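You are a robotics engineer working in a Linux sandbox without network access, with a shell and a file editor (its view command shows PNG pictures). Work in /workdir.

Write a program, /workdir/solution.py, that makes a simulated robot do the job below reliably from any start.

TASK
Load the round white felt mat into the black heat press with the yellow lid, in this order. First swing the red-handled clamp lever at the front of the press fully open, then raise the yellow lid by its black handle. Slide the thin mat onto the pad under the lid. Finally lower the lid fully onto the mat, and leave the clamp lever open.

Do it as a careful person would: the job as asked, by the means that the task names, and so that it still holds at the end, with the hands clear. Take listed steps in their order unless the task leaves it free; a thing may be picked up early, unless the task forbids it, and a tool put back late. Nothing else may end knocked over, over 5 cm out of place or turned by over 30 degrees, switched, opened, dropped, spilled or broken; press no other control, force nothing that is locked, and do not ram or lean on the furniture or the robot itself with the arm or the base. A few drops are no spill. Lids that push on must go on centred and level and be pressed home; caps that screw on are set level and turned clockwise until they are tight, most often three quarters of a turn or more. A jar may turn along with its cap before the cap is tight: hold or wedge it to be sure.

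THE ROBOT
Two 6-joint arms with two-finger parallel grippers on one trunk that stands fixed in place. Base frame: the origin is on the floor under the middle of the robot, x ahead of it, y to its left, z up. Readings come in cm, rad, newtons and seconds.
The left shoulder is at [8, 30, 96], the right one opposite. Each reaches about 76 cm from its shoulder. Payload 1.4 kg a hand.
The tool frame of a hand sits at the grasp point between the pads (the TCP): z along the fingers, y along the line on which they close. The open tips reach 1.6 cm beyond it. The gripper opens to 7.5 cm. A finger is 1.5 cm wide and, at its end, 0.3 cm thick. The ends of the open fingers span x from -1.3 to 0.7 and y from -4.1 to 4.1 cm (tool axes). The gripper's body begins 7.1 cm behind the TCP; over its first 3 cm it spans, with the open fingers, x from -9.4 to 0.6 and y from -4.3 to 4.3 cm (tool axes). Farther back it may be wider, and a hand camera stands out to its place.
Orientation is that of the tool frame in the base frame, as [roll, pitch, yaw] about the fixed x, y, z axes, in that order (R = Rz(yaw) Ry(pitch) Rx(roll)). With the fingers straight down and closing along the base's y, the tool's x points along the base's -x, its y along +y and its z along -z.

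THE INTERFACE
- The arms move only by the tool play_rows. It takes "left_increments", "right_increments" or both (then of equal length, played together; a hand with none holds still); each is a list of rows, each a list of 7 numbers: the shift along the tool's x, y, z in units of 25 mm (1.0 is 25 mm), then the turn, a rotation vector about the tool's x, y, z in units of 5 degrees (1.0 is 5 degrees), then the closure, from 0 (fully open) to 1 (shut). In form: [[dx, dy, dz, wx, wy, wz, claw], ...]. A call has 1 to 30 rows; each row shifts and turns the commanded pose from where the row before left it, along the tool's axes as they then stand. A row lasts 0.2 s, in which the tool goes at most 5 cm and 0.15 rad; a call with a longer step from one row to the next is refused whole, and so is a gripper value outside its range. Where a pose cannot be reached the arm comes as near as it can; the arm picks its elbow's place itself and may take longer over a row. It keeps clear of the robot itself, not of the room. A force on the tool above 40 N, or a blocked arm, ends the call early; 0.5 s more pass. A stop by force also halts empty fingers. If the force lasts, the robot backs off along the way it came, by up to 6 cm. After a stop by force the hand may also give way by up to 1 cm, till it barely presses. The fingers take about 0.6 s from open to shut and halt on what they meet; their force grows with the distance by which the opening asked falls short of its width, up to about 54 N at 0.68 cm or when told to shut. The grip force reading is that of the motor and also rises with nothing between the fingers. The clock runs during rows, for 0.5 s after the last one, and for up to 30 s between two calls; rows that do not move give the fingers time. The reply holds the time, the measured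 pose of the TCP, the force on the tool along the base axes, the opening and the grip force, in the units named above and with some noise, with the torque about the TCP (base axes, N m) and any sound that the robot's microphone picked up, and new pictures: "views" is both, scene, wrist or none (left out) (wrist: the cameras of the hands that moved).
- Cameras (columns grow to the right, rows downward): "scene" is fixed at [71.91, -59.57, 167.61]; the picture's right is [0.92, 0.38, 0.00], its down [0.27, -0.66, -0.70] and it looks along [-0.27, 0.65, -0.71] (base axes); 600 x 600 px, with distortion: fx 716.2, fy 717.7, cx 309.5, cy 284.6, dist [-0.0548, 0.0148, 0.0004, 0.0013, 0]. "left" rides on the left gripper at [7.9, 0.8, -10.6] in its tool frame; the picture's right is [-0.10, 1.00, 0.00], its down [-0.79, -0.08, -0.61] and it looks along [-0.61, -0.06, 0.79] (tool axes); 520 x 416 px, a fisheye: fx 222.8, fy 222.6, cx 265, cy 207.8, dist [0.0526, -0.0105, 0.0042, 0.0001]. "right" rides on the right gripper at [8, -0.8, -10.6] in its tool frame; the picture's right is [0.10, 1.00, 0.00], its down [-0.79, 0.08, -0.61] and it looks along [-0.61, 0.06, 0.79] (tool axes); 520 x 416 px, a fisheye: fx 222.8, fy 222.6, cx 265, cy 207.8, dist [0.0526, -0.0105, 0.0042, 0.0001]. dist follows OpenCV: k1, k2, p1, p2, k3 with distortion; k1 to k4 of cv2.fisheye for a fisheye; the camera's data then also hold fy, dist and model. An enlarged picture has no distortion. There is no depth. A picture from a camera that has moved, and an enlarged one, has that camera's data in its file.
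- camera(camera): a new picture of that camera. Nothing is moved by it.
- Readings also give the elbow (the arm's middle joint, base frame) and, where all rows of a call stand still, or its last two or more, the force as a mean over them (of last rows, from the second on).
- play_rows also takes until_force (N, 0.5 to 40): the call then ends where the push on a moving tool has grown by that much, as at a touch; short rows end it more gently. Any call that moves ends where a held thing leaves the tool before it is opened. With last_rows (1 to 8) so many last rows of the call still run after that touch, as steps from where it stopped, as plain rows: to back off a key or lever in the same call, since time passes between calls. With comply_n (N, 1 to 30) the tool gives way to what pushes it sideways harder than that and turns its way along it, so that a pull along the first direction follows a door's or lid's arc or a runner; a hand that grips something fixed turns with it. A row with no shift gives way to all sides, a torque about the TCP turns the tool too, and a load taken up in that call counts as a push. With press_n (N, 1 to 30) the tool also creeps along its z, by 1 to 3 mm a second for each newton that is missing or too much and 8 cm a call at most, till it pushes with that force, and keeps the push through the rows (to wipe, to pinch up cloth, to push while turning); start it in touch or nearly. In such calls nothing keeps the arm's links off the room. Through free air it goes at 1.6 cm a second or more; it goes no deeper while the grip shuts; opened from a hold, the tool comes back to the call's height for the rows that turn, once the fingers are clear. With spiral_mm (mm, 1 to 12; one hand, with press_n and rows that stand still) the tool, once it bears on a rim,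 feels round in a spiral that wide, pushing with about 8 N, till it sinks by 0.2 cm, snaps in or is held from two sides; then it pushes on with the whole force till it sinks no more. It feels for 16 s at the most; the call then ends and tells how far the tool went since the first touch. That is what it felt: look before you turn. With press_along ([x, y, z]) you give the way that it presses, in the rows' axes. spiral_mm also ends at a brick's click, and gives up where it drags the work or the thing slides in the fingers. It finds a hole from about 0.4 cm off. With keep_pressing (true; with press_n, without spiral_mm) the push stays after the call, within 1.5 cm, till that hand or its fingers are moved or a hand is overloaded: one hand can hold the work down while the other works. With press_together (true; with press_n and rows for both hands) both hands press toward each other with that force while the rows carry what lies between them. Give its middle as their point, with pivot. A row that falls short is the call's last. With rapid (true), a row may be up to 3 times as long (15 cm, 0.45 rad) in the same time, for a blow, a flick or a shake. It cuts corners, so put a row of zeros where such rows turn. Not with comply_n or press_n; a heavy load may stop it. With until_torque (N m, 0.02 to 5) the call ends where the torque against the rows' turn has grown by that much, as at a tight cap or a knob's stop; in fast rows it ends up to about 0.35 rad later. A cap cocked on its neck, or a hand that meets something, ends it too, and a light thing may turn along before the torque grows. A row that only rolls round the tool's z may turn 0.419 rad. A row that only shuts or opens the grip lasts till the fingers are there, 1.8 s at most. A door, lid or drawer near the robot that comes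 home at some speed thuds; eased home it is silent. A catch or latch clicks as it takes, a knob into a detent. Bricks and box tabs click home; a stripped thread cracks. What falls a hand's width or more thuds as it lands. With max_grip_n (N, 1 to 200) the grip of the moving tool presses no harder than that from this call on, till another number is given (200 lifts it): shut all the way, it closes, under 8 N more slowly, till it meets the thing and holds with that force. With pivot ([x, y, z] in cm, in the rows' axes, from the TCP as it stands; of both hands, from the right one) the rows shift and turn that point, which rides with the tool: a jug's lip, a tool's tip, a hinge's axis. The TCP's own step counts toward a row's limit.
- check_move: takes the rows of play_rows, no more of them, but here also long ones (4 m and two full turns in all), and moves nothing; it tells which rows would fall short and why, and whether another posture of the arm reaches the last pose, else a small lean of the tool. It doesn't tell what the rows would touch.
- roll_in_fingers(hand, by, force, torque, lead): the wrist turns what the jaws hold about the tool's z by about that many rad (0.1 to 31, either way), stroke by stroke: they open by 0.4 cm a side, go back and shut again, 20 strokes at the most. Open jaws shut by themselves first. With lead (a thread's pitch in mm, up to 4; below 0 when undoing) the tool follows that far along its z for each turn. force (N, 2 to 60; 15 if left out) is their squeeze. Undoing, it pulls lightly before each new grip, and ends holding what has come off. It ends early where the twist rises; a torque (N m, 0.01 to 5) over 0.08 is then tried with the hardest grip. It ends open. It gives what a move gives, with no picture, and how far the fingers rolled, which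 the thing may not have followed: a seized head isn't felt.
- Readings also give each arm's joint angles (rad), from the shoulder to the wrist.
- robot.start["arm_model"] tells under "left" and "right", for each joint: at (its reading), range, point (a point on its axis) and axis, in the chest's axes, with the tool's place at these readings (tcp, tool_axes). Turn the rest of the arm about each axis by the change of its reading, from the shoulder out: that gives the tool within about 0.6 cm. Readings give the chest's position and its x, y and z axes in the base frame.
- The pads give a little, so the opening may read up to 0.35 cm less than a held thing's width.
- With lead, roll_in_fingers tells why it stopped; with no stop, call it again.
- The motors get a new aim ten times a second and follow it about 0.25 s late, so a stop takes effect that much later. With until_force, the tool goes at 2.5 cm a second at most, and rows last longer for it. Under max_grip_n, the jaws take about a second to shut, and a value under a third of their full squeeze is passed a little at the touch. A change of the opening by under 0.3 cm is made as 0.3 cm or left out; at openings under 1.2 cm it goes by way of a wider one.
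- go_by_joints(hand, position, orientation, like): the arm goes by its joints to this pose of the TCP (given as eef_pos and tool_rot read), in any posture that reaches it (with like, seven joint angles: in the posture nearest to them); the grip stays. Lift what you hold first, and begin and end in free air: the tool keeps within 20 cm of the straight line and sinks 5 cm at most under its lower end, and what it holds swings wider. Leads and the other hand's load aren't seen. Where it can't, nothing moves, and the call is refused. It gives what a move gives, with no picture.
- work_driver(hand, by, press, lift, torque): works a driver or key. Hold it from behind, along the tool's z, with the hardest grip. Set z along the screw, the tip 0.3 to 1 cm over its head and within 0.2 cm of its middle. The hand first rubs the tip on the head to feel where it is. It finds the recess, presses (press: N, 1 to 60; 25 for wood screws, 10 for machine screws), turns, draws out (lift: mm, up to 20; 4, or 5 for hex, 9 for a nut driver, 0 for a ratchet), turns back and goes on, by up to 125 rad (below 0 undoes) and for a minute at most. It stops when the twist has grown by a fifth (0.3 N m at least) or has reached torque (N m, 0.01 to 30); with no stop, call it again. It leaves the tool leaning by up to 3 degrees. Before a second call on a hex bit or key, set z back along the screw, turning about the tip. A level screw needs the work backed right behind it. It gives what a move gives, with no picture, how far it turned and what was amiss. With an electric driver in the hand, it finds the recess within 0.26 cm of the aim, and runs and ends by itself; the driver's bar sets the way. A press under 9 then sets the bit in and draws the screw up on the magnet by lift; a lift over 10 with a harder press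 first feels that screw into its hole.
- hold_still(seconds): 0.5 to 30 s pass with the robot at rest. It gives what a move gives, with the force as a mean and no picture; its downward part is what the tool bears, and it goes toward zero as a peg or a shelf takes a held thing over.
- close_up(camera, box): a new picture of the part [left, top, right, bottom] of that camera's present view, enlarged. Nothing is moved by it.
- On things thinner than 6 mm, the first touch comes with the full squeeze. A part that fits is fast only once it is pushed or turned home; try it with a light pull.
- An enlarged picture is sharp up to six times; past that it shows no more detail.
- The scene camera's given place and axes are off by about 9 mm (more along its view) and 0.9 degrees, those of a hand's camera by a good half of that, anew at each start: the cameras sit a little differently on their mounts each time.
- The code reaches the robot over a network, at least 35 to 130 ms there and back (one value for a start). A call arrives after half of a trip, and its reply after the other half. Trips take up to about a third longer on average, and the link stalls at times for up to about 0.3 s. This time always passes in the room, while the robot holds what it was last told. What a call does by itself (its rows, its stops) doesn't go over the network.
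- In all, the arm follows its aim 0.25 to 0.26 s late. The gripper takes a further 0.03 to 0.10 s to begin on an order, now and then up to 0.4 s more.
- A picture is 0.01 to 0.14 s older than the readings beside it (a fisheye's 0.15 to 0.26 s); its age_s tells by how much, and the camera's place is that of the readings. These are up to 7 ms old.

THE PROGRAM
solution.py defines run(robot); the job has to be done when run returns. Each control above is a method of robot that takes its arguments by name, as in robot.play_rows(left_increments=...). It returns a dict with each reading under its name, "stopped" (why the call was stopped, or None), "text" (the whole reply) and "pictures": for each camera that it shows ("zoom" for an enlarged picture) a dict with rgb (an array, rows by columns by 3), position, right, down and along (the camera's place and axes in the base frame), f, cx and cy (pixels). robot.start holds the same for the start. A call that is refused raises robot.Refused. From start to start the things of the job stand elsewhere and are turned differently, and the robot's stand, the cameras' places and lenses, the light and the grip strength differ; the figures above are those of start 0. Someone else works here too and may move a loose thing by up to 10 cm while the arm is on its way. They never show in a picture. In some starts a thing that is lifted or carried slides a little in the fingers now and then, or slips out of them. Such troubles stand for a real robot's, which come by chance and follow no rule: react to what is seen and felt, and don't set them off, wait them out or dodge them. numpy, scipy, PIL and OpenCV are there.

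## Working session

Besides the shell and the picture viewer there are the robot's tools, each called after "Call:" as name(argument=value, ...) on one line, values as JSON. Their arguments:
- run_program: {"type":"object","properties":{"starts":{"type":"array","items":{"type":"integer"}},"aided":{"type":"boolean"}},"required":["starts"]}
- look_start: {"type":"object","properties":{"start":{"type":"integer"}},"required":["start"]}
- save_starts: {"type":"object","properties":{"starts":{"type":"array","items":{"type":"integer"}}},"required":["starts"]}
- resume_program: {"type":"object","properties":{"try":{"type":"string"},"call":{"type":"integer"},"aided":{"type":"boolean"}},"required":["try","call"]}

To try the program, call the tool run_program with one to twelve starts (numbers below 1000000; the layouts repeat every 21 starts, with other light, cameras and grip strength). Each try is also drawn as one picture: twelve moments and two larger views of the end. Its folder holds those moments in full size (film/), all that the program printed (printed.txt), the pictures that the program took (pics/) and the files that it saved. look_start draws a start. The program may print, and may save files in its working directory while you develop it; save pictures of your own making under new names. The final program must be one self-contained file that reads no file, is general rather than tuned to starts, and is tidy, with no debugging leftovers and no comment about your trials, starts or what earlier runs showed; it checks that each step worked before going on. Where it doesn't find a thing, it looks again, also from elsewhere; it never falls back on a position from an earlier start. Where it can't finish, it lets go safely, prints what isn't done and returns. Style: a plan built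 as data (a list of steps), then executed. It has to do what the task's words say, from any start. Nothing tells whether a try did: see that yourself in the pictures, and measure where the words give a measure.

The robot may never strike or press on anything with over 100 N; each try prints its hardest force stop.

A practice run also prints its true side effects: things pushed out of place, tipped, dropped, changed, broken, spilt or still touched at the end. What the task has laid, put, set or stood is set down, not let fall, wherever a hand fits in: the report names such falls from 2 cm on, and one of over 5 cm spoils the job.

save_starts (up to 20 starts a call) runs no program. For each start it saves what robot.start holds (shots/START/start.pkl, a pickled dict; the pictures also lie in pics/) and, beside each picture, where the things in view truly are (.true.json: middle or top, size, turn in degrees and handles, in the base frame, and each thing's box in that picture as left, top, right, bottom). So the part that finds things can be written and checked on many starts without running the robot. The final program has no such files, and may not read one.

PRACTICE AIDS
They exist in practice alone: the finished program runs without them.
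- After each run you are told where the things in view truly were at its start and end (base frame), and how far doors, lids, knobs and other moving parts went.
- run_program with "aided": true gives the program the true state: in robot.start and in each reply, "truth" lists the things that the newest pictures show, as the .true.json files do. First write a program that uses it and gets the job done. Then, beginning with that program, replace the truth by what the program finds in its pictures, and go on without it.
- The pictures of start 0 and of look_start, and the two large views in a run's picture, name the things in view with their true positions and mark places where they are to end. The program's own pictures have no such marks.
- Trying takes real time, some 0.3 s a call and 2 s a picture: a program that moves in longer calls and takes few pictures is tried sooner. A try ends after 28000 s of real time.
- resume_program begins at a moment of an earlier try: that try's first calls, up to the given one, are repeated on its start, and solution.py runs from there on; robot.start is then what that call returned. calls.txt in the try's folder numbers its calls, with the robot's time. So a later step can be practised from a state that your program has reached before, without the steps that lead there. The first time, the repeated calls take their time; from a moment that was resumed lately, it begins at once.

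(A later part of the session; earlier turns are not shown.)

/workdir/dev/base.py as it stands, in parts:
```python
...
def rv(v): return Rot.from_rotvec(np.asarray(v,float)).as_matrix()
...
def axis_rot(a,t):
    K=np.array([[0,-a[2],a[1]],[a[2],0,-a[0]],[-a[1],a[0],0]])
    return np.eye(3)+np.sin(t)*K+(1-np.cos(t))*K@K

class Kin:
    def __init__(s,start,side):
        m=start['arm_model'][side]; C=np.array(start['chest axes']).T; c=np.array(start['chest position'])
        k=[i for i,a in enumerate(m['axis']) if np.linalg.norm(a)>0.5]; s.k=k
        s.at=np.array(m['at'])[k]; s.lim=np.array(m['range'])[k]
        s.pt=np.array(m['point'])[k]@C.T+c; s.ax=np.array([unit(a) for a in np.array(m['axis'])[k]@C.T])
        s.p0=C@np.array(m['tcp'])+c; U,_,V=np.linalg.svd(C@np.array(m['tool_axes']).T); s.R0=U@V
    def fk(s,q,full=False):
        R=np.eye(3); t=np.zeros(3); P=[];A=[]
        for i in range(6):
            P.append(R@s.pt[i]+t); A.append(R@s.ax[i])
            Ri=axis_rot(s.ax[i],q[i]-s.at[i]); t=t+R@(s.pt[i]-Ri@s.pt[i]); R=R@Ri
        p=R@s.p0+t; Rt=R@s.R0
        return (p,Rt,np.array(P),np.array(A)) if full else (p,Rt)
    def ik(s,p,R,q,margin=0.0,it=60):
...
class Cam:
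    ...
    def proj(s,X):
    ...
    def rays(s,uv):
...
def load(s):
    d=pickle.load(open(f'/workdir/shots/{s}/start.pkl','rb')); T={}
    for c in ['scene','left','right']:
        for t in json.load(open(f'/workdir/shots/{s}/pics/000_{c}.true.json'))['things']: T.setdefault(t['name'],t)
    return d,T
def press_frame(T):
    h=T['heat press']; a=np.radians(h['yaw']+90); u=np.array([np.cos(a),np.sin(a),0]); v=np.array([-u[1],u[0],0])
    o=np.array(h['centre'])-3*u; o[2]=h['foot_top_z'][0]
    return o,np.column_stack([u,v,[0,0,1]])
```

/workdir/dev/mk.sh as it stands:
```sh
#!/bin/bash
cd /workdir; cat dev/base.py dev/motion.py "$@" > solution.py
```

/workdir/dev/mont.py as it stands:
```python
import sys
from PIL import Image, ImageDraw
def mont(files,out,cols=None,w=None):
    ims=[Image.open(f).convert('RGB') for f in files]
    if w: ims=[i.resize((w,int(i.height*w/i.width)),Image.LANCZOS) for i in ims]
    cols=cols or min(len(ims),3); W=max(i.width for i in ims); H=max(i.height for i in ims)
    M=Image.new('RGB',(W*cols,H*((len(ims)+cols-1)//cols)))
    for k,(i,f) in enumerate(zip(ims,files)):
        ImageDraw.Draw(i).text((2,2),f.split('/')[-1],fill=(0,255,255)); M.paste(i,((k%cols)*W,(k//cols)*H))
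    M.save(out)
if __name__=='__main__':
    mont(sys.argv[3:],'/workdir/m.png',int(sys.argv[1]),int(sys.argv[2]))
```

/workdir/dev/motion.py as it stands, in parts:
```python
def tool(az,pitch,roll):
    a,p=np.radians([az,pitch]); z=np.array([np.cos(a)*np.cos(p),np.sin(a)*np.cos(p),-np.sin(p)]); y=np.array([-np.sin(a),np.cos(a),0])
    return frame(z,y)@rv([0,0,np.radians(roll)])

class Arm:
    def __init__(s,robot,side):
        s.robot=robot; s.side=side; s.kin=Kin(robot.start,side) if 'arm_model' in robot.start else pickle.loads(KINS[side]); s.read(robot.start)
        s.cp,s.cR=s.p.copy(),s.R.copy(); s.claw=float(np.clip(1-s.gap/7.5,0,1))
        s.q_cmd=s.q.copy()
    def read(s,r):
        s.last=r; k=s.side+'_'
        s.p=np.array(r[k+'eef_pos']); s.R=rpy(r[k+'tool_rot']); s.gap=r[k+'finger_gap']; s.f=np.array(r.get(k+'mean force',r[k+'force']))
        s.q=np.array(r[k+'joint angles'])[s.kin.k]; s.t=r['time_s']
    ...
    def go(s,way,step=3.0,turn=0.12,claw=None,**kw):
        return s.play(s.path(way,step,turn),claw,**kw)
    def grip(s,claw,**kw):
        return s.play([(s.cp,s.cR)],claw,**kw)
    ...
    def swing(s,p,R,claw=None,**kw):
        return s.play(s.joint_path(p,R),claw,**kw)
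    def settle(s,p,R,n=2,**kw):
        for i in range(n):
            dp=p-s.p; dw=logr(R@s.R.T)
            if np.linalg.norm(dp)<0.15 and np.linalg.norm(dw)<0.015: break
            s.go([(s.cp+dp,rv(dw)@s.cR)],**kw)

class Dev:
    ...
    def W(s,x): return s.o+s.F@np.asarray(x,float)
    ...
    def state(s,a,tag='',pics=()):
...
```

```bash
cd /workdir && head -5 runs/004_start1/printed.txt | cut -c1-200; ls runs/004_start1/pics/*.png runs/004_start1/*.pkl; python3 dev/mont.py 3 520 $(ls runs/004_start1/pics/*_right.png | tail -5) $(ls runs/004_start1/pics/*_scene.png | sed -n 2p)
```

```text
up: t=1.2 p=[-40.22   3.76  15.91] cmd=[-40.12   3.69  16.54] dR=[0.7 0.7 0. ] gap=7.51 f=[-2.8  3.4 -3.4] q=[ 0.    0.43  1.38  1.34  1.58 -0.01] | lever=-0.0 lid=-0.0 mat=[-10.86  23.48   0.1 ] tilt
look: t=3.8 p=[-27.21   1.72  29.18] cmd=[-27.   2.  30.] dR=[ 0.7  1.  -1.1] gap=7.51 f=[ 0.6 -1.3 -0.2] q=[ 0.05  0.2   1.34  0.84  1.15 -0.39] | lever=-0.0 lid=-0.0 mat=[-10.86  23.48   0.1 ] tilt=
pre: t=7.1 p=[-20.25  -0.01  24.33] cmd=[-20.08   0.32  23.91] dR=[-0.3 -0.2 -0.4] gap=7.51 f=[ 2.6 -2.9  3.1] q=[ 0.12  0.54  1.01  0.93  1.12 -0.51] | lever=-0.0 lid=-0.0 mat=[-10.86  23.48   0.1 ] 
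at: t=9.7 p=[-15.29  -0.07  19.33] cmd=[-15.    -0.08  18.95] dR=[0.  0.2 0.4] gap=7.51 f=[-4.4  1.7 -1.1] q=[ 0.18  0.69  0.97  0.79  1.16 -0.46] | lever=-0.0 lid=-0.0 mat=[-10.86  23.48   0.1 ] tilt
grip: t=14.6 p=[-15.21  -0.13  19.28] cmd=[-15.    -0.08  18.95] dR=[ 0.1  0.2 -0. ] gap=2.0 f=[-4.5  2.7 -1.2] q=[ 0.18  0.7   0.97  0.78  1.17 -0.45] | lever=-0.0 lid=-0.0 mat=[-10.86  23.48   0.1 ]
runs/004_start1/log.pkl
runs/004_start1/pics/000_left.png
runs/004_start1/pics/000_right.png
runs/004_start1/pics/000_scene.png
runs/004_start1/pics/003_right.png
runs/004_start1/pics/008_right.png
runs/004_start1/pics/011_right.png
runs/004_start1/pics/012_scene.png
runs/004_start1/pics/016_scene.png
runs/004_start1/pics/018_scene.png
runs/004_start1/pics/020_scene.png
runs/004_start1/pics/022_scene.png
runs/004_start1/pics/024_scene.png
runs/004_start1/pics/026_scene.png
runs/004_start1/pics/027_right.png
runs/004_start1/pics/029_scene.png
runs/004_start1/pics/030_right.png
```

View /workdir/m.png

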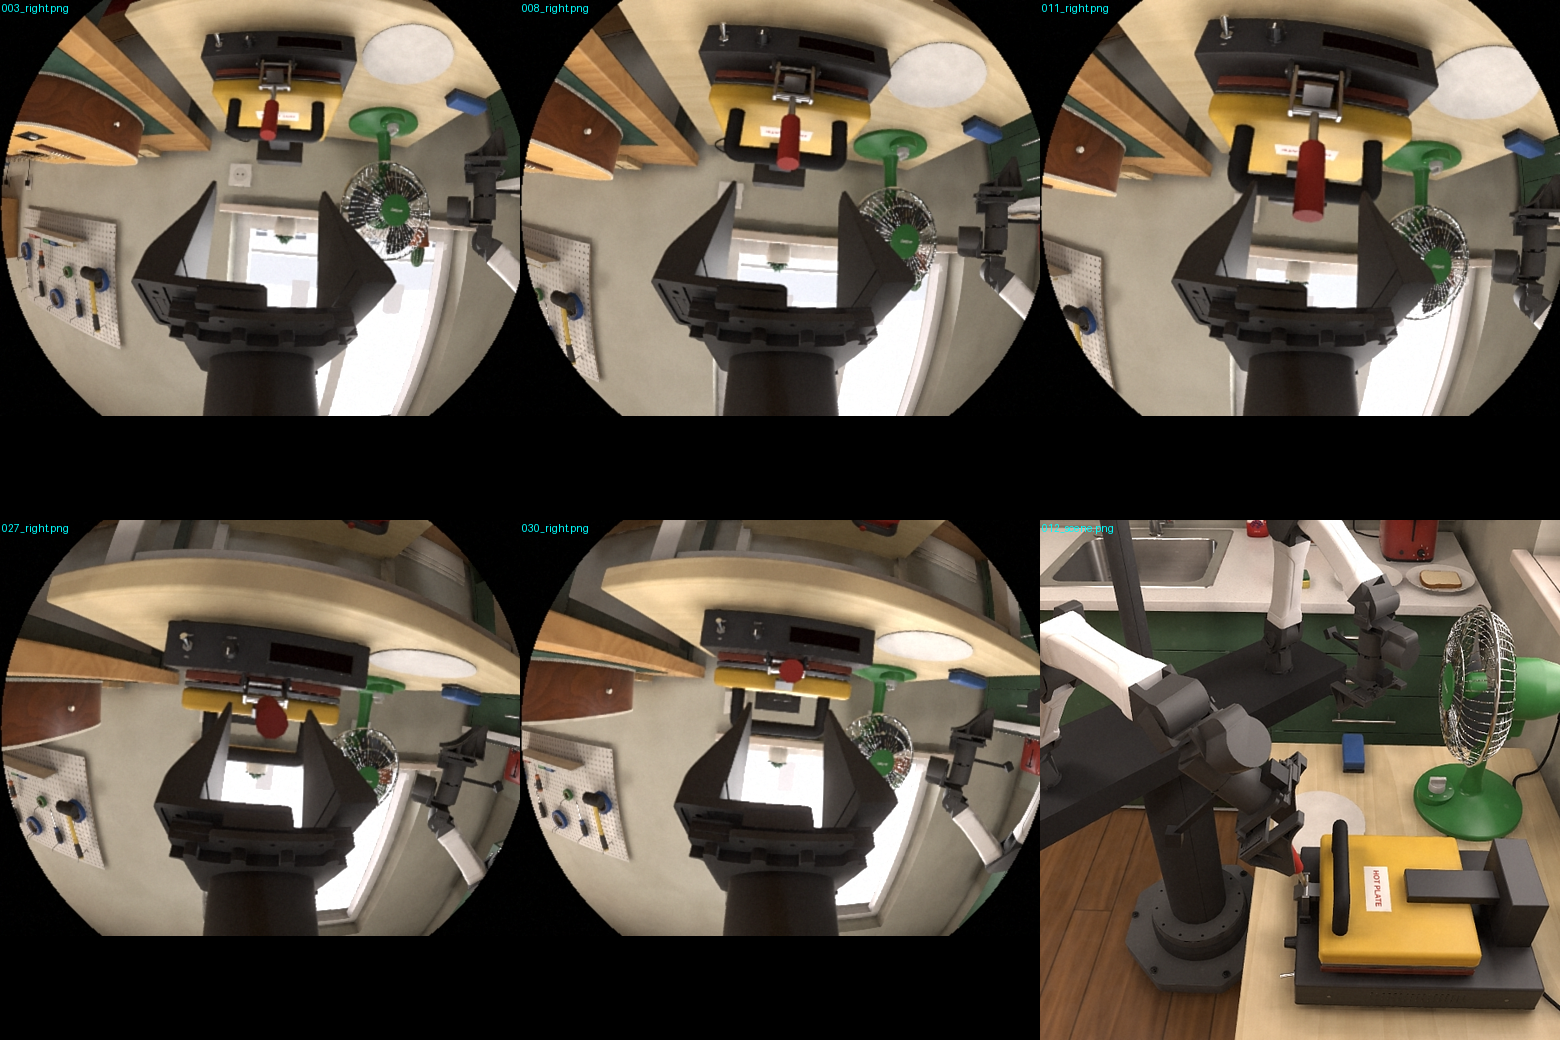

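```bash
cd /workdir && python3 - <<'E'
import re
s=open('dev/motion.py').read()
s=s.replace("s.kin=Kin(robot.start,side) if 'arm_model' in robot.start else pickle.loads(KINS[side])","s.kin=Kin(robot.start if 'arm_model' in robot.start else START0,side)")
open('dev/motion.py','w').write(s)
import pickle
d=pickle.load(open('shots/1/start.pkl','rb'))
s+="\nSTART0="+repr({k:d[k] for k in('arm_model','chest axes','chest position')})+'''
c45=np.sqrt(.5)
FR={'A':([67.18,-7.82,80],[[c45,-c45,0],[c45,c45,0],[0,0,1]]),'B':([70.7,-4.25,80],[[c45,-c45,0],[c45,c45,0],[0,0,1]]),'C':([67.18,-0.72,80],[[c45,-c45,0],[c45,c45,0],[0,0,1]]),'D':([52,-53,80],np.eye(3))}
def lever_pt(a,r=12.5):
    t=np.radians(11.8+a); return np.array([-12.8-r*np.sin(t),0,7+r*np.cos(t)])
def lid_pt(th,v,du=0,dz=0):
    return np.array([14,0,12])+axis_rot([0,1,0],np.radians(th))@[-22+du,v,5.2+dz]
'''
open('dev/motion.py','w').write(s)
E
cat > dev/e2.py <<'E'

def run(robot):
    print(robot.start.keys())
    D=Dev(robot,*FR['B']); a=Arm(robot,'right'); st=lambda t,p=():D.state(a,t,p)
    def lp(th,pl,v=4,back=0):
        R=D.F@axis_rot([0,1,0],np.radians(th))@tool(-20,pl,-90)
        return D.W(lid_pt(th,v))-back*R[:,2],R
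    a.go([(a.cp+D.F@[0,0,7],a.cR)],claw=0.2)
    P=lp(0,5,back=7); a.swing(*P); a.settle(*P); st('pre',['right','scene'])
    P=lp(0,5,back=-0.5); a.go([P],step=1.5); a.settle(*P); st('at',['right','scene'])
    a.grip(1,max_grip_n=25); st('grip')
    for t0,t1 in ((0,5),(5,10),(10,15),(15,20)):
        a.go([lp(t,5-t*0.6,back=-0.5) for t in np.linspace(t0,t1,4)[1:]],step=1.0); st('lift%d'%t1,['scene'])
    a.grip(0.2); robot.hold_still(seconds=2); st('rel',['scene','right'])
E
dev/mk.sh dev/e2.py
```

```text
(no output)
```

Call:
resume_program(try="004_start1", call=26, aided=true)

```text
start 1: the program ran to its end; ended at 53 s after 24 calls; force stops 1, the hardest at 40 N; side effects: press lid is still touched; picture: runs/005_start1/film.png
truly, at the start (base frame, cm): heat press clamp lever middle [60.5, -14.4, 95.8], turned to -0.0 degrees (shut 0.0, open 65.0); heat press lid middle [70.7, -4.3, 89.9], turned to -0.0 degrees (shut 0.0, open 65.0); felt slipmat middle [46.4, 4.7, 80.1], turned -46.0 degrees; heat press pad top [70.7, -4.2, 87.2], turned -45.0 degrees; board wiper middle [37.5, 23.3, 81.5], turned 135.0 degrees; heat press temperature knob middle [63.3, -18.0, 83.7], turned to -0.0 degrees (shut -135.0, open 135.0); desk fan speed dial middle [57.6, 25.1, 84.7], turned to 0.0 degrees (shut 0.0, open 120.0); sprung clamp tongue middle [61.9, -13.1, 90.0], slid to 0.22 (shut 0.0, open 0.5); heat press switch middle [66.7, -21.7, 83.1], turned to -18.0 degrees (shut -18.0, open 18.0); desk fan middle [62.6, 30.0, 99.9], turned -45.0 degrees; desk fan vanes middle [59.6, 27.1, 106.5], turned to 0.0 degrees (shut 0.0, open 180.0); fan cord middle [67.1, 45.6, 83.8]; fan plug middle [68.5, 50.1, 97.0], turned -45.0 degrees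; heat press middle [72.8, -2.1, 88.0], turned -45.0 degrees
truly, at the end (base frame, cm): heat press clamp lever middle [55.5, -19.4, 89.3], turned to 65.0 degrees (shut 0.0, open 65.0); heat press lid middle [70.7, -4.3, 89.9], turned to -0.0 degrees (shut 0.0, open 65.0); felt slipmat middle [46.4, 4.7, 80.1], turned -46.0 degrees; heat press pad top [70.7, -4.2, 87.2], turned -45.0 degrees; sprung clamp tongue middle [61.9, -13.1, 90.2], slid to -0.0 (shut 0.0, open 0.5); board wiper middle [37.5, 23.3, 81.5], turned 135.0 degrees; heat press temperature knob middle [63.3, -18.0, 83.7], turned to 0.0 degrees (shut -135.0, open 135.0); heat press middle [72.8, -2.1, 88.0], turned -45.0 degrees; heat press switch middle [66.7, -21.7, 83.1], turned to -18.0 degrees (shut -18.0, open 18.0); desk fan speed dial middle [57.6, 25.1, 84.7], turned to 0.0 degrees (shut 0.0, open 120.0); desk fan middle [62.6, 30.0, 99.9], turned -45.0 degrees; desk fan vanes middle [59.6, 27.1, 106.5], turned to 0.0 degrees (shut 0.0, open 180.0); fan cord middle [67.1, 45.6, 83.8]; fan plug middle [68.5, 50.1, 97.0], turned -45.0 degrees; heat press plug middle [100.4, 8.5, 82.1], turned 135.0 degrees
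truly, parts that move: heat press clamp lever turns from 0 (shut) to 65 (open) degrees: -0 at the start, -0 to 65 on the way, 65 at the end; heat press lid turns from 0 (shut) to 65 (open) degrees: -0 at the start, -0 to -0 on the way, -0 at the end; heat press temperature knob turns from -135 (shut) to 135 (open) degrees: -0 at the start, -0 to -0 on the way, 0 at the end; desk fan speed dial turns from 0 (shut) to 120 (open) degrees: 0 at the start, 0 to 0 on the way, 0 at the end; sprung clamp tongue slides from 0 (shut) to 5 (open) mm: 2.2 at the start, -0 to 2.8 on the way, -0 at the end; heat press switch turns from -18 (shut) to 18 (open) degrees: -18 at the start, -18 to -18 on the way, -18 at the end; desk fan vanes turns from 0 (shut) to 180 (open) degrees: 0 at the start, 0 to 0 on the way, 0 at the end
dict_keys(['stopped', 'text', 'time_s', 'left_eef_pos', 'left_tool_rot', 'left_force', 'left_torque', 'left_finger_gap', 'left_gripper_force', 'left_joint angles', 'left_elbow', 'right_eef_pos', 'right_tool_rot', 'right_force', 'right_torque', 'right_finger_gap', 'right_gripper_force', 'right_joint angles', 'right_elbow', "right joints allow a turn about the tool's z of", 'chest position', 'chest axes', 'truth', 'pictures', 'arm_model'])
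pre: t=33.6 p=[-14.53   6.41  17.7 ] cmd=[-14.07   6.18  17.51] dR=[0.6 0.  0. ] gap=5.99 f=[-2.9  0.4  0.2] q=[ 0.48  0.47  2.23 -1.05  1.61 -1.57] | lever=65.0 lid=-0.0 mat=[-10.85  23.51   0.1 ] tilt=0 size=[17.4, 17.4, 0.3] 
STOPPED stopped in row 1 (right hand): the force on the tool passed its limit at 40 N (the readings are from after the stop); the commanded pose is now the measured one
at: t=37.3 p=[-8.49  3.71 17.15] cmd=[-7.53  3.83 17.16] dR=[-0.1  0.6 -1.5] gap=5.96 f=[-16.9   6.3   2.7] q=[ 0.47  0.66  1.91 -0.9   1.63 -1.57] | lever=65.0 lid=-0.0 mat=[-10.85  23.51   0.1 ] tilt=0 size=[17.4, 17.4, 0.3] 
grip: t=43.2 p=[-8.47  3.56 16.65] cmd=[-7.53  3.83 17.16] dR=[-1.6  2.2 -1.3] gap=2.22 f=[-12.9   4.2   2.4] q=[ 0.47  0.67  1.91 -0.89  1.63 -1.61] | lever=65.0 lid=-0.0 mat=[-10.85  23.51   0.1 ] tilt=0 size=[17.4, 17.4, 0.3] 
lift5: t=44.9 p=[-8.41  3.49 16.79] cmd=[-7.    3.83 19.04] dR=[ 0.2  3.4 -1.9] gap=2.18 f=[-22.6   8.1  -0.6] q=[ 0.47  0.64  1.88 -0.78  1.64 -1.61] | lever=65.0 lid=-0.0 mat=[-10.85  23.51   0.1 ] tilt=0 size=[17.4, 17.4, 0.3] 
lift10: t=46.3 p=[-8.31  3.49 16.96] cmd=[-6.3   3.83 20.87] dR=[ 0.8  6.9 -3. ] gap=2.18 f=[-24.3   9.8  -1.4] q=[ 0.48  0.61  1.83 -0.6   1.67 -1.64] | lever=65.0 lid=-0.0 mat=[-10.85  23.51   0.1 ] tilt=0 size=[17.4, 17.4, 0.3] 
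lift15: t=47.7 p=[-8.21  3.42 17.14] cmd=[-5.44  3.83 22.63] dR=[ 1.4 11.1 -3.8] gap=2.18 f=[-28.1  11.   -0.9] q=[ 0.48  0.59  1.75 -0.41  1.7  -1.67] | lever=65.0 lid=-0.0 mat=[-10.85  23.51   0.1 ] tilt=0 size=[17.4, 17.4, 0.3] 
lift20: t=49.0 p=[-8.08  3.34 17.3 ] cmd=[-4.44  3.83 24.31] dR=[ 2.1 15.6 -4.5] gap=2.18 f=[-31.3  11.1  -4.2] q=[ 0.49  0.59  1.65 -0.19  1.71 -1.7 ] | lever=65.0 lid=-0.0 mat=[-10.85  23.51   0.1 ] tilt=0 size=[17.4, 17.4, 0.3] 
rel: t=50.2 p=[-7.26  3.19 18.92] cmd=[-4.44  3.83 24.31] dR=[ 2.1 12.1 -3.9] gap=6.07 f=[-19.4   6.7  -0.6] q=[ 0.48  0.59  1.63 -0.23  1.7  -1.69] | lever=65.0 lid=-0.0 mat=[-10.85  23.51   0.1 ] tilt=0 size=[17.4, 17.4, 0.3]
```

```bash
cd /workdir && R=runs/005_start1; ls $R/pics/*.png | tr '\n' ' '; python3 dev/mont.py 3 520 $(ls $R/pics/*_right.png | tail -3) $(ls $R/pics/*_scene.png | tail -7 | sed -n '1p;2p;6p')
```

```text
runs/005_start1/pics/037_right.png runs/005_start1/pics/038_scene.png runs/005_start1/pics/042_right.png runs/005_start1/pics/043_scene.png runs/005_start1/pics/047_scene.png runs/005_start1/pics/049_scene.png runs/005_start1/pics/051_scene.png runs/005_start1/pics/053_scene.png runs/005_start1/pics/056_scene.png runs/005_start1/pics/057_right.png 
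```

View /workdir/m.png

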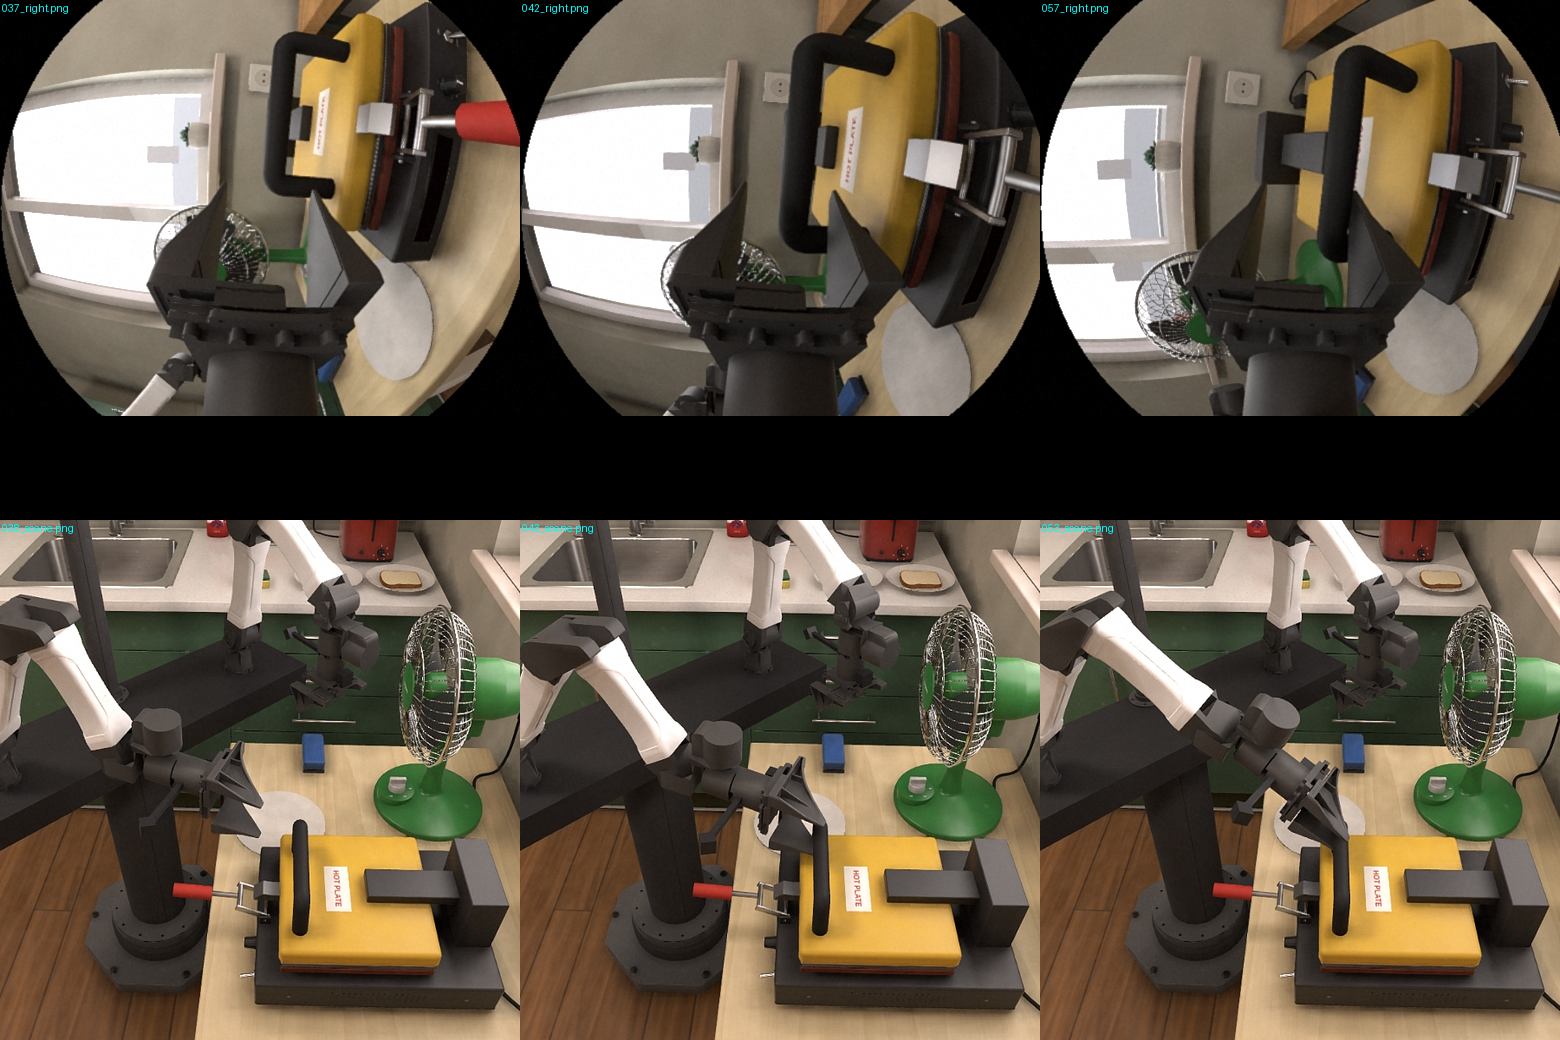

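```bash
cd /workdir/dev && cat > meas1.py <<'E'
from base import *
from scipy.optimize import least_squares
np.set_printoptions(precision=2,suppress=True)
d,T=load(1); o,F=press_frame(T)
cams={i:Cam(json.load(open(f'/workdir/runs/003_start1/pics/00{i}_zoom.json'))) for i in (1,2,3,4)}
names=dict(lh=11,lz=11.5,bz=5.5,h0=14,h1=19,hv=6,hz=16,a0=1,av=2.5,az=13.5,l0=-5,l1=-1,lv=4,mx=0.)
def obs(m):
    return [(3,(50,114),[-m['lh'],m['lh'],m['lz']]),(3,(352,122),[m['lh'],m['lh'],m['lz']]),(3,(44,392),[-m['lh'],-m['lh'],m['lz']]),(3,(414,392),[m['lh'],-m['lh'],m['lz']]),
    (3,(560,472),[20,-12.5,m['bz']]),(3,(541,518),[20,-12.5,0.3]),(2,(493,472),[-14,-12.5,0.3]),(2,(492,380),[-14,-12.5,m['bz']]),(1,(524,186),[-14,12.5,m['bz']]),
    (3,(440,126),[m['h0'],m['hv'],16]),(3,(516,126),[m['h1'],m['hv'],16]),(3,(570,280),[m['h1'],-m['hv'],16]),(3,(485,278),[m['h0'],-m['hv'],16]),(3,(528,373),[m['h1'],-m['hv'],m['bz']]),(3,(449,370),[m['h0'],-m['hv'],m['bz']]),
    (3,(236,194),[m['a0'],m['av'],m['az']]),(3,(241,258),[m['a0'],-m['av'],m['az']]),(3,(440,197),[m['h0'],m['av'],m['az']]),(3,(455,258),[m['h0'],-m['av'],m['az']]),
    (3,(145,186),[m['l0'],m['lv'],m['lz']]),(3,(199,187),[m['l1'],m['lv'],m['lz']]),(3,(209,290),[m['l1'],-m['lv'],m['lz']]),(3,(151,288),[m['l0'],-m['lv'],m['lz']]),
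    (4,(78,270),[-10.86-8.7,23.48,0.2]),(4,(502,280),[-10.86+8.7,23.48,0.2]),(4,(290,131),[-10.86,23.48+8.7,0.2])]
def setc(x):
    out={}
    for i,c in cams.items():
        n=Cam.__new__(Cam); n.__dict__=dict(c.__dict__); n.p=F.T@(c.p+x[:3]-o); n.R=F.T@rv(x[3:6])@c.R; out[i]=n
    return out
def res(x):
    m=dict(zip(names,x[6:])); C=setc(x)
    return np.r_[np.concatenate([(C[i].proj(X)[0]-uv)*(1 if i==3 else .5)*(0.3 if X[2]==0.2 else 1) for i,uv,X in obs(m)]),x[:3]/0.8*2,x[3:6]/0.012*2]
r=least_squares(res,np.r_[np.zeros(6),list(names.values())])
print(r.x[:6],dict(zip(names,r.x[6:].round(2).tolist()))); print(r.fun.round(1))
C=setc(r.x)
def on(i,uv,ax,val):
    c=C[i]; ra=c.rays(uv)[0]; return c.p+ra*(val-c.p[ax])/ra[ax]
print('handle ends',on(3,(91,81),2,17.9),on(3,(92,345),2,16.6),on(3,(77,230),2,17.2),on(3,(113,230),2,17.2))
print('post foot',on(3,(73,152),2,r.x[7]))
print('lid bottom',on(3,(48,407),1,-11),on(3,(408,415),1,-11),'pad',on(3,(47,416),1,-10),on(3,(47,428),1,-10),on(3,(398,436),1,-10))
print('lever top',on(1,(444,170),1,0),'bottom',on(1,(508,290),1,0),'bar',on(1,(545,365),1,0))
print('bail',on(1,(549,306),2,12.1),on(1,(545,415),2,12.1),'tongue',on(1,(493,366),2,9.3),on(1,(490,432),2,9.3),on(1,(575,352),2,10.6),on(1,(575,413),2,10.6))
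print('table edge',on(1,(349,0),2,0),on(2,(229,598),2,0),on(4,(55,0),2,0))
print('knob',on(2,(448,187),2,3.7),'switch',on(2,(430,340),2,3))
E
python3 meas1.py
```

```text
[-0.21  0.42  0.35 -0.01 -0.    0.01] {'lh': 10.69, 'lz': 11.24, 'bz': 6.12, 'h0': 14.74, 'h1': 19.72, 'hv': 5.95, 'hz': 422.21, 'a0': 1.48, 'av': 2.43, 'az': 12.81, 'l0': -4.15, 'l1': -0.57, 'lv': 4.03, 'mx': 0.0}
[-2.1 -1.   0.  -3.4  0.1 -7.   0.3  1.5  2.3 -0.2 -4.1  1.1  1.8  1.9
  0.5  0.6  0.7 -0.9 -1.1 -2.1  0.1 -0.6  0.5 -1.4 -1.1 -1.2 -0.6 -0.2
 -1.3  1.  -1.4  0.1  1.4 -2.2  0.6  1.1  2.9  2.3 -0.1  2.7 -0.2  2.7
  0.   1.9 -0.   2.7  0.6  1.1  0.3  0.7  0.7  0.9 -0.5  1.1  0.9 -1.2
 -0.5  0.9]
handle ends [-7.91  7.43 17.9 ] [ -8.1  -11.44  16.6 ] [-8.89 -4.11 17.2 ] [-6.77 -4.06 17.2 ]
post foot [-8.93  7.11 11.24]
lid bottom [-10.43 -11.     9.39] [ 10.61 -11.     9.44] pad [-10.47 -10.     6.66] [-10.46 -10.     5.27] [ 10.99 -10.     5.31]
lever top [-15.78   0.    20.82] bottom [-13.97   0.    15.37] bar [-12.85   0.    11.7 ]
bail [-12.78   2.04  12.1 ] [-12.78  -2.23  12.1 ] tongue [-14.63   1.76   9.3 ] [-14.61  -0.86   9.3 ] [-11.93   1.39  10.6 ] [-11.87  -1.01  10.6 ]
table edge [-22.22  28.19   0.  ] [-21.98 -16.39   0.  ] [-22.12  41.43   0.  ]
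knob [-15.91  -4.44   3.7 ] switch [-16.2   -9.48   3.  ]
```

```bash
cd /workdir && cat > dev/e2.py <<'E'

def run(robot):
    D=Dev(robot,*FR['B']); a=Arm(robot,'right'); st=lambda t,p=():D.state(a,t,p)
    def lp(th,pl,v=3,back=0):
        R=D.F@axis_rot([0,1,0],np.radians(th))@tool(-20,pl,90)
        return D.W(lid_pt(th,v))-back*R[:,2],R
    a.go([(a.cp+D.F@[0,0,7],a.cR)],claw=0.2)
    P=lp(0,5,back=7); a.swing(*P); a.settle(*P); st('pre',['right'])
    P=lp(0,5,back=-0.5); a.go([P],step=1.5); a.settle(*P); st('at',['right','scene'])
    robot.close_up(camera='scene',box=[170,260,350,440])
    a.grip(1,max_grip_n=25); st('grip')
    for t0,t1 in ((0,5),(5,10),(10,15),(15,20),(20,25),(25,30)):
        a.go([lp(t,5-t*0.6,back=-0.5) for t in np.linspace(t0,t1,4)[1:]],step=1.0); st('lift%d'%t1,['scene'])
    a.grip(0.2); a.read(robot.hold_still(seconds=2)); st('rel',['scene','right'])
E
dev/mk.sh dev/e2.py
```

```text
(no output)
```

Call:
resume_program(try="004_start1", call=26, aided=true)

```text
start 1: the program ran to its end; ended at 53 s after 27 calls; force stops 0; side effects: press lid is still touched; picture: runs/006_start1/film.png
truly, at the start (base frame, cm): heat press clamp lever middle [60.5, -14.4, 95.8], turned to -0.0 degrees (shut 0.0, open 65.0); heat press lid middle [70.7, -4.3, 89.9], turned to -0.0 degrees (shut 0.0, open 65.0); felt slipmat middle [46.4, 4.7, 80.1], turned -46.0 degrees; heat press pad top [70.7, -4.2, 87.2], turned -45.0 degrees; board wiper middle [37.5, 23.3, 81.5], turned 135.0 degrees; heat press temperature knob middle [63.3, -18.0, 83.7], turned to -0.0 degrees (shut -135.0, open 135.0); desk fan speed dial middle [57.6, 25.1, 84.7], turned to 0.0 degrees (shut 0.0, open 120.0); sprung clamp tongue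 middle [61.9, -13.1, 90.0], slid to 0.22 (shut 0.0, open 0.5); heat press switch middle [66.7, -21.7, 83.1], turned to -18.0 degrees (shut -18.0, open 18.0); desk fan middle [62.6, 30.0, 99.9], turned -45.0 degrees; desk fan vanes middle [59.6, 27.1, 106.5], turned to 0.0 degrees (shut 0.0, open 180.0); fan cord middle [67.1, 45.6, 83.8]; fan plug middle [68.5, 50.1, 97.0], turned -45.0 degrees; heat press middle [72.8, -2.1, 88.0], turned -45.0 degrees
truly, at the end (base frame, cm): heat press clamp lever middle [55.5, -19.4, 89.3], turned to 65.0 degrees (shut 0.0, open 65.0); heat press lid middle [70.7, -4.3, 89.9], turned to -0.0 degrees (shut 0.0, open 65.0); felt slipmat middle [46.4, 4.7, 80.1], turned -46.0 degrees; heat press pad top [70.7, -4.2, 87.2], turned -45.0 degrees; sprung clamp tongue middle [61.9, -13.1, 90.2], slid to -0.0 (shut 0.0, open 0.5); board wiper middle [37.5, 23.3, 81.5], turned 135.0 degrees; heat press middle [72.8, -2.1, 88.0], turned -45.0 degrees; heat press temperature knob middle [63.3, -18.0, 83.7], turned to 0.0 degrees (shut -135.0, open 135.0); heat press switch middle [66.7, -21.7, 83.1], turned to -18.0 degrees (shut -18.0, open 18.0); desk fan speed dial middle [57.6, 25.1, 84.7], turned to 0.0 degrees (shut 0.0, open 120.0); desk fan middle [62.6, 30.0, 99.9], turned -45.0 degrees; desk fan vanes middle [59.6, 27.1, 106.5], turned to 0.0 degrees (shut 0.0, open 180.0); fan cord middle [67.1, 45.6, 83.8]; fan plug middle [68.5, 50.1, 97.0], turned -45.0 degrees
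truly, parts that move: heat press clamp lever turns from 0 (shut) to 65 (open) degrees: -0 at the start, -0 to 65 on the way, 65 at the end; heat press lid turns from 0 (shut) to 65 (open) degrees: -0 at the start, -0 to -0 on the way, -0 at the end; heat press temperature knob turns from -135 (shut) to 135 (open) degrees: -0 at the start, -0 to -0 on the way, 0 at the end; desk fan speed dial turns from 0 (shut) to 120 (open) degrees: 0 at the start, 0 to 0 on the way, 0 at the end; sprung clamp tongue slides from 0 (shut) to 5 (open) mm: 2.2 at the start, -0 to 2.2 on the way, -0 at the end; heat press switch turns from -18 (shut) to 18 (open) degrees: -18 at the start, -18 to -18 on the way, -18 at the end; desk fan vanes turns from 0 (shut) to 180 (open) degrees: 0 at the start, 0 to 0 on the way, 0 at the end
pre: t=34.0 p=[-14.51   5.4   17.56] cmd=[-13.98   5.19  17.72] dR=[0.3 0.4 0.2] gap=5.99 f=[-2.3  0.1 -0.1] q=[ 0.22  0.5   2.18 -1.02  1.36  1.55] | lever=65.0 lid=-0.0 mat=[-10.85  23.51   0.1 ] tilt=0 size=[17.4, 17.4, 0.3] 
at: t=36.6 p=[-7.47  2.7  17.15] cmd=[-6.92  2.6  16.46] dR=[-0.5 -0.6 -0. ] gap=5.99 f=[-5.9  2.8  1. ] q=[ 0.25  0.72  1.81 -0.87  1.39  1.55] | lever=65.0 lid=-0.0 mat=[-10.85  23.51   0.1 ] tilt=0 size=[17.4, 17.4, 0.3] 
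grip: t=40.2 p=[-7.47  2.72 16.56] cmd=[-6.92  2.6  16.46] dR=[-0.   0.3 -0. ] gap=2.22 f=[-2.5  0.9  1. ] q=[ 0.25  0.73  1.81 -0.85  1.39  1.55] | lever=65.0 lid=-0.0 mat=[-10.85  23.51   0.1 ] tilt=0 size=[17.4, 17.4, 0.3] 
lift5: t=41.7 p=[-7.55  2.7  16.71] cmd=[-7.    2.83 19.04] dR=[ 0.6  2.7 -0.7] gap=2.18 f=[ 3.  -1.8 -6.3] q=[ 0.26  0.69  1.79 -0.74  1.41  1.51] | lever=65.0 lid=-0.0 mat=[-10.85  23.51   0.1 ] tilt=0 size=[17.4, 17.4, 0.3] 
lift10: t=43.2 p=[-7.42  2.77 16.76] cmd=[-6.3   2.83 20.87] dR=[ 1.8  5.3 -0.3] gap=2.18 f=[-7.5  2.1  0. ] q=[ 0.26  0.66  1.75 -0.58  1.41  1.47] | lever=65.0 lid=-0.0 mat=[-10.85  23.51   0.1 ] tilt=0 size=[17.4, 17.4, 0.3] 
lift15: t=44.6 p=[-7.3   2.81 16.79] cmd=[-5.44  2.83 22.63] dR=[3.1 8.9 0.1] gap=2.18 f=[-11.2   3.5  -0.3] q=[ 0.26  0.64  1.67 -0.39  1.41  1.42] | lever=65.0 lid=-0.0 mat=[-10.85  23.51   0.1 ] tilt=0 size=[17.4, 17.4, 0.3] 
lift20: t=45.9 p=[-7.21  2.81 16.85] cmd=[-4.44  2.83 24.31] dR=[ 4.6 12.6  0. ] gap=2.18 f=[-16.2   3.7  -0.4] q=[ 0.27  0.64  1.57 -0.19  1.42  1.38] | lever=65.0 lid=-0.0 mat=[-10.85  23.51   0.1 ] tilt=0 size=[17.4, 17.4, 0.3] 
lift25: t=47.3 p=[-7.1   2.87 16.83] cmd=[-3.29  2.83 25.89] dR=[ 5.8 16.7 -0.8] gap=2.18 f=[-27.2   9.3  -1.7] q=[0.28 0.65 1.45 0.02 1.45 1.34] | lever=65.0 lid=-0.0 mat=[-10.85  23.51   0.1 ] tilt=0 size=[17.4, 17.4, 0.3] 
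lift30: t=48.7 p=[-7.01  2.93 16.84] cmd=[-2.    2.83 27.37] dR=[ 6.7 20.9 -1.1] gap=2.18 f=[-26.9   8.1  -2. ] q=[0.28 0.69 1.28 0.24 1.48 1.3 ] | lever=65.0 lid=-0.0 mat=[-10.85  23.51   0.1 ] tilt=0 size=[17.4, 17.4, 0.3] 
rel: t=52.5 p=[-5.85  2.78 18.34] cmd=[-2.    2.83 27.37] dR=[ 6.1 17.5 -1.6] gap=6.1 f=[-14.    3.2  -4.4] q=[0.29 0.7  1.26 0.2  1.48 1.32] | lever=65.0 lid=-0.0 mat=[-10.85  23.51   0.1 ] tilt=0 size=[17.4, 17.4, 0.3]
```

```bash
cd /workdir/dev && cat > stiff.py <<'E'
from base import *
import re,glob
np.set_printoptions(precision=3,suppress=True,linewidth=160)
d,T=load(1); o,F=press_frame(T); k=Kin(d,'right')
for run in ('004_start1','005_start1','006_start1'):
  for l in open(f'/workdir/runs/{run}/printed.txt'):
    m=re.match(r'(\w+): t=.* p=\[(.*?)\] cmd=\[(.*?)\] dR=\[(.*?)\] gap=.* f=\[(.*?)\] q=\[(.*?)\]',l)
    if not m: continue
    p,c,dR,f,q=[np.array(m.group(i).split(),float) for i in range(2,7)]
    pp,R,P,A=k.fk(q,True)
    qc,e=k.ik(pp+F@(c-p),rv(F@np.radians(dR)).T@R,q)
    tau=-(np.cross(A,pp-P)/100)@(F@f)
    print(m.group(1),np.linalg.norm(pp-o-F@p).round(2),'dq',qc-q,'tau',tau.round(2))
E
python3 stiff.py
```

```text
up 0.23 dq [ 0.001 -0.012 -0.01   0.005 -0.     0.001] tau [-0.13 -1.07 -1.75 -0.9   0.08 -0.02]
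look 0.36 dq [ 0.004 -0.007 -0.014  0.004 -0.012 -0.01 ] tau [ 0.32 -0.26  0.1   0.23 -0.14  0.05]
pre 0.16 dq [ 0.006 -0.     0.015 -0.009 -0.002  0.001] tau [ 0.55  1.2   1.65  1.15 -0.1   0.13]
at 0.32 dq [ 0.004  0.004  0.011 -0.022  0.005  0.01 ] tau [ 0.39 -0.43 -1.17 -1.07 -0.08 -0.08]
grip 0.34 dq [ 0.003  0.001  0.014 -0.02   0.002  0.003] tau [-0.06 -0.48 -1.34 -1.22  0.06 -0.12]
pull0 0.34 dq [-0.016 -0.018  0.025  0.087  0.013 -0.005] tau [-0.4   0.16  2.39  2.11 -0.13  0.22]
pull1 0.41 dq [-0.029 -0.024  0.035  0.147  0.026 -0.018] tau [-1.66  0.26  3.46  2.61  0.01  0.24]
pull2 0.3 dq [-0.     0.005  0.018  0.026  0.02  -0.013] tau [ 0.14  1.06  1.55  0.81 -0.03  0.08]
pull3 0.27 dq [ 0.003  0.006  0.007  0.004  0.011 -0.007] tau [ 0.5   0.99  1.25  0.6  -0.11  0.08]
pull4 0.21 dq [ 0.002  0.017  0.015 -0.018  0.006  0.002] tau [-0.29  1.96  0.62  0.09  0.49 -0.11]
rel 0.18 dq [ 0.002  0.018  0.016 -0.02   0.006  0.002] tau [-0.13  0.27  0.21  0.09  0.07 -0.01]
back 0.23 dq [-0.002 -0.014  0.007  0.009 -0.003 -0.004] tau [ 0.9  -0.21  1.44  0.96 -0.58  0.23]
pre 0.42 dq [-0.002  0.023 -0.021 -0.006 -0.001 -0.01 ] tau [ 0.41  0.16 -0.54 -0.01 -0.23 -0.  ]
at 0.05 dq [-0.     0.024 -0.036  0.002 -0.027  0.002] tau [ 0.52  1.77 -2.42  0.21 -0.86  0.04]
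grip 0.25 dq [ 0.003  0.016 -0.033 -0.009 -0.024  0.036] tau [ 0.73  1.46 -1.74  0.21 -0.74  0.03]
lift5 0.14 dq [ 0.004  0.002 -0.054 -0.005 -0.031  0.011] tau [ 0.91 -0.13 -5.11 -1.06 -1.19 -0.21]
lift10 0.21 dq [ 0.     0.003 -0.067 -0.055 -0.056  0.012] tau [ 0.34 -0.6  -6.04 -1.88 -1.16 -0.37]
lift15 0.38 dq [ 0.001  0.01  -0.077 -0.124 -0.072  0.017] tau [ 0.72 -0.1  -6.57 -2.55 -1.48 -0.51]
lift20 0.24 dq [ 0.002  0.012 -0.074 -0.209 -0.086  0.016] tau [ 1.28 -2.06 -8.72 -4.27 -1.58 -0.84]
rel 0.34 dq [ 0.006  0.012 -0.053 -0.171 -0.068  0.007] tau [ 0.99  0.23 -4.18 -1.98 -1.11 -0.4 ]
pre 0.21 dq [ 0.004  0.014 -0.024  0.001  0.008  0.   ] tau [ 0.46 -0.02 -0.47 -0.07 -0.02  0.01]
at 0.19 dq [ 0.004  0.026 -0.028  0.015  0.004  0.003] tau [-0.11  0.66 -0.8   0.09  0.39 -0.02]
grip 0.57 dq [ 0.004  0.02  -0.027  0.002  0.003  0.003] tau [ 0.12  0.59 -0.1   0.15  0.12 -0.03]
lift5 0.25 dq [ 0.004 -0.017 -0.027 -0.004 -0.011  0.013] tau [ 0.28 -3.76 -1.99 -1.29 -0.32  0.25]
lift10 0.51 dq [ 0.01  -0.021 -0.047 -0.031  0.001  0.02 ] tau [ 0.66  0.02 -1.55 -0.48  0.2   0.09]
lift15 0.26 dq [ 0.017 -0.017 -0.06  -0.09   0.011  0.034] tau [ 0.79 -0.11 -2.49 -1.04  0.33  0.19]
lift20 0.42 dq [ 0.024 -0.012 -0.072 -0.154  0.011  0.042] tau [ 1.85 -0.15 -3.46 -1.81  0.21  0.34]
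lift25 0.31 dq [ 0.025 -0.004 -0.087 -0.221 -0.009  0.049] tau [ 1.33 -0.8  -6.48 -4.03  0.65  0.72]
lift30 0.64 dq [ 0.029  0.006 -0.103 -0.287 -0.021  0.066] tau [ 2.1  -0.83 -6.08 -4.49  0.23  0.81]
rel 0.16 dq [ 0.021 -0.004 -0.075 -0.245 -0.026  0.041] tau [ 1.62 -2.35 -4.39 -2.78 -0.1   0.52]
```

```bash
cd /workdir && python3 - <<'E'
s=open('dev/motion.py').read()
s=s.replace("    def settle(s","""    def loaded(s,p,R,f,q0=None):
        q,e=s.kin.ik(p,R,s.q if q0 is None else q0,0.03)
        if e>0.2: print('  short',round(e,2),q.round(2))
        pp,RR,P,A=s.kin.fk(q,True)
        q=np.clip(q+(np.cross(A,pp-P)/100)@f/np.array([80,80,80,17,17,14]),s.kin.lim[:,0]+0.01,s.kin.lim[:,1]-0.01)
        return s.kin.fk(q)
    def settle(s""")
open('dev/motion.py','w').write(s)
E
cat > dev/e2.py <<'E'

def run(robot):
    D=Dev(robot,*FR['B']); a=Arm(robot,'right'); st=lambda t,p=():D.state(a,t,p)
    a.cp=D.W([-6.92,2.6,16.46]); a.claw=1
    def lp(th,pl,v=3,back=0):
        R=D.F@axis_rot([0,1,0],np.radians(th))@tool(-20,pl,90)
        return D.W(lid_pt(th,v,0,-0.5))-back*R[:,2],R
    def tang(th):
        t=np.radians(th+13.3); return D.F@[np.sin(t),0,np.cos(t)]
    for f in (6,9,12,15,18,21,24):
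        a.go([a.loaded(*lp(0,5,back=-0.5),f*tang(0))],step=1); st('f%d'%f,['scene'])
        if D.T['heat press lid']['now']>1: break
    for th in (5,10,15,20,25,30):
        a.go([a.loaded(*lp(th,5-0.6*th,back=-0.5),f*tang(th))],step=1); st('th%d'%th,['scene'])
    for g in (f*.75,f*.5,f*.25,0):
        a.go([a.loaded(*lp(th,5-0.6*th,back=-0.5),g*tang(th))],step=1); st('g%d'%g,['scene'])
    a.grip(0.2); a.read(robot.hold_still(seconds=2)); st('rel',['scene','right'])
E
dev/mk.sh dev/e2.py; sed -n 26,46p runs/006_start1/calls.txt | tr '\n' ';'
```

```text
26 27.4 s play_rows;27 28.7 s play_rows;28 32.4 s play_rows;29 33.2 s play_rows;30 34.0 s play_rows;31 34.1 s camera;32 35.8 s play_rows;33 36.6 s play_rows;34 36.7 s camera;35 36.8 s camera;36 37.0 s close_up;37 40.2 s play_rows;38 41.7 s play_rows;39 41.9 s camera;40 43.2 s play_rows;41 43.3 s camera;42 44.6 s play_rows;43 44.7 s camera;44 45.9 s play_rows;45 46.0 s camera;46 47.3 s play_rows;
```

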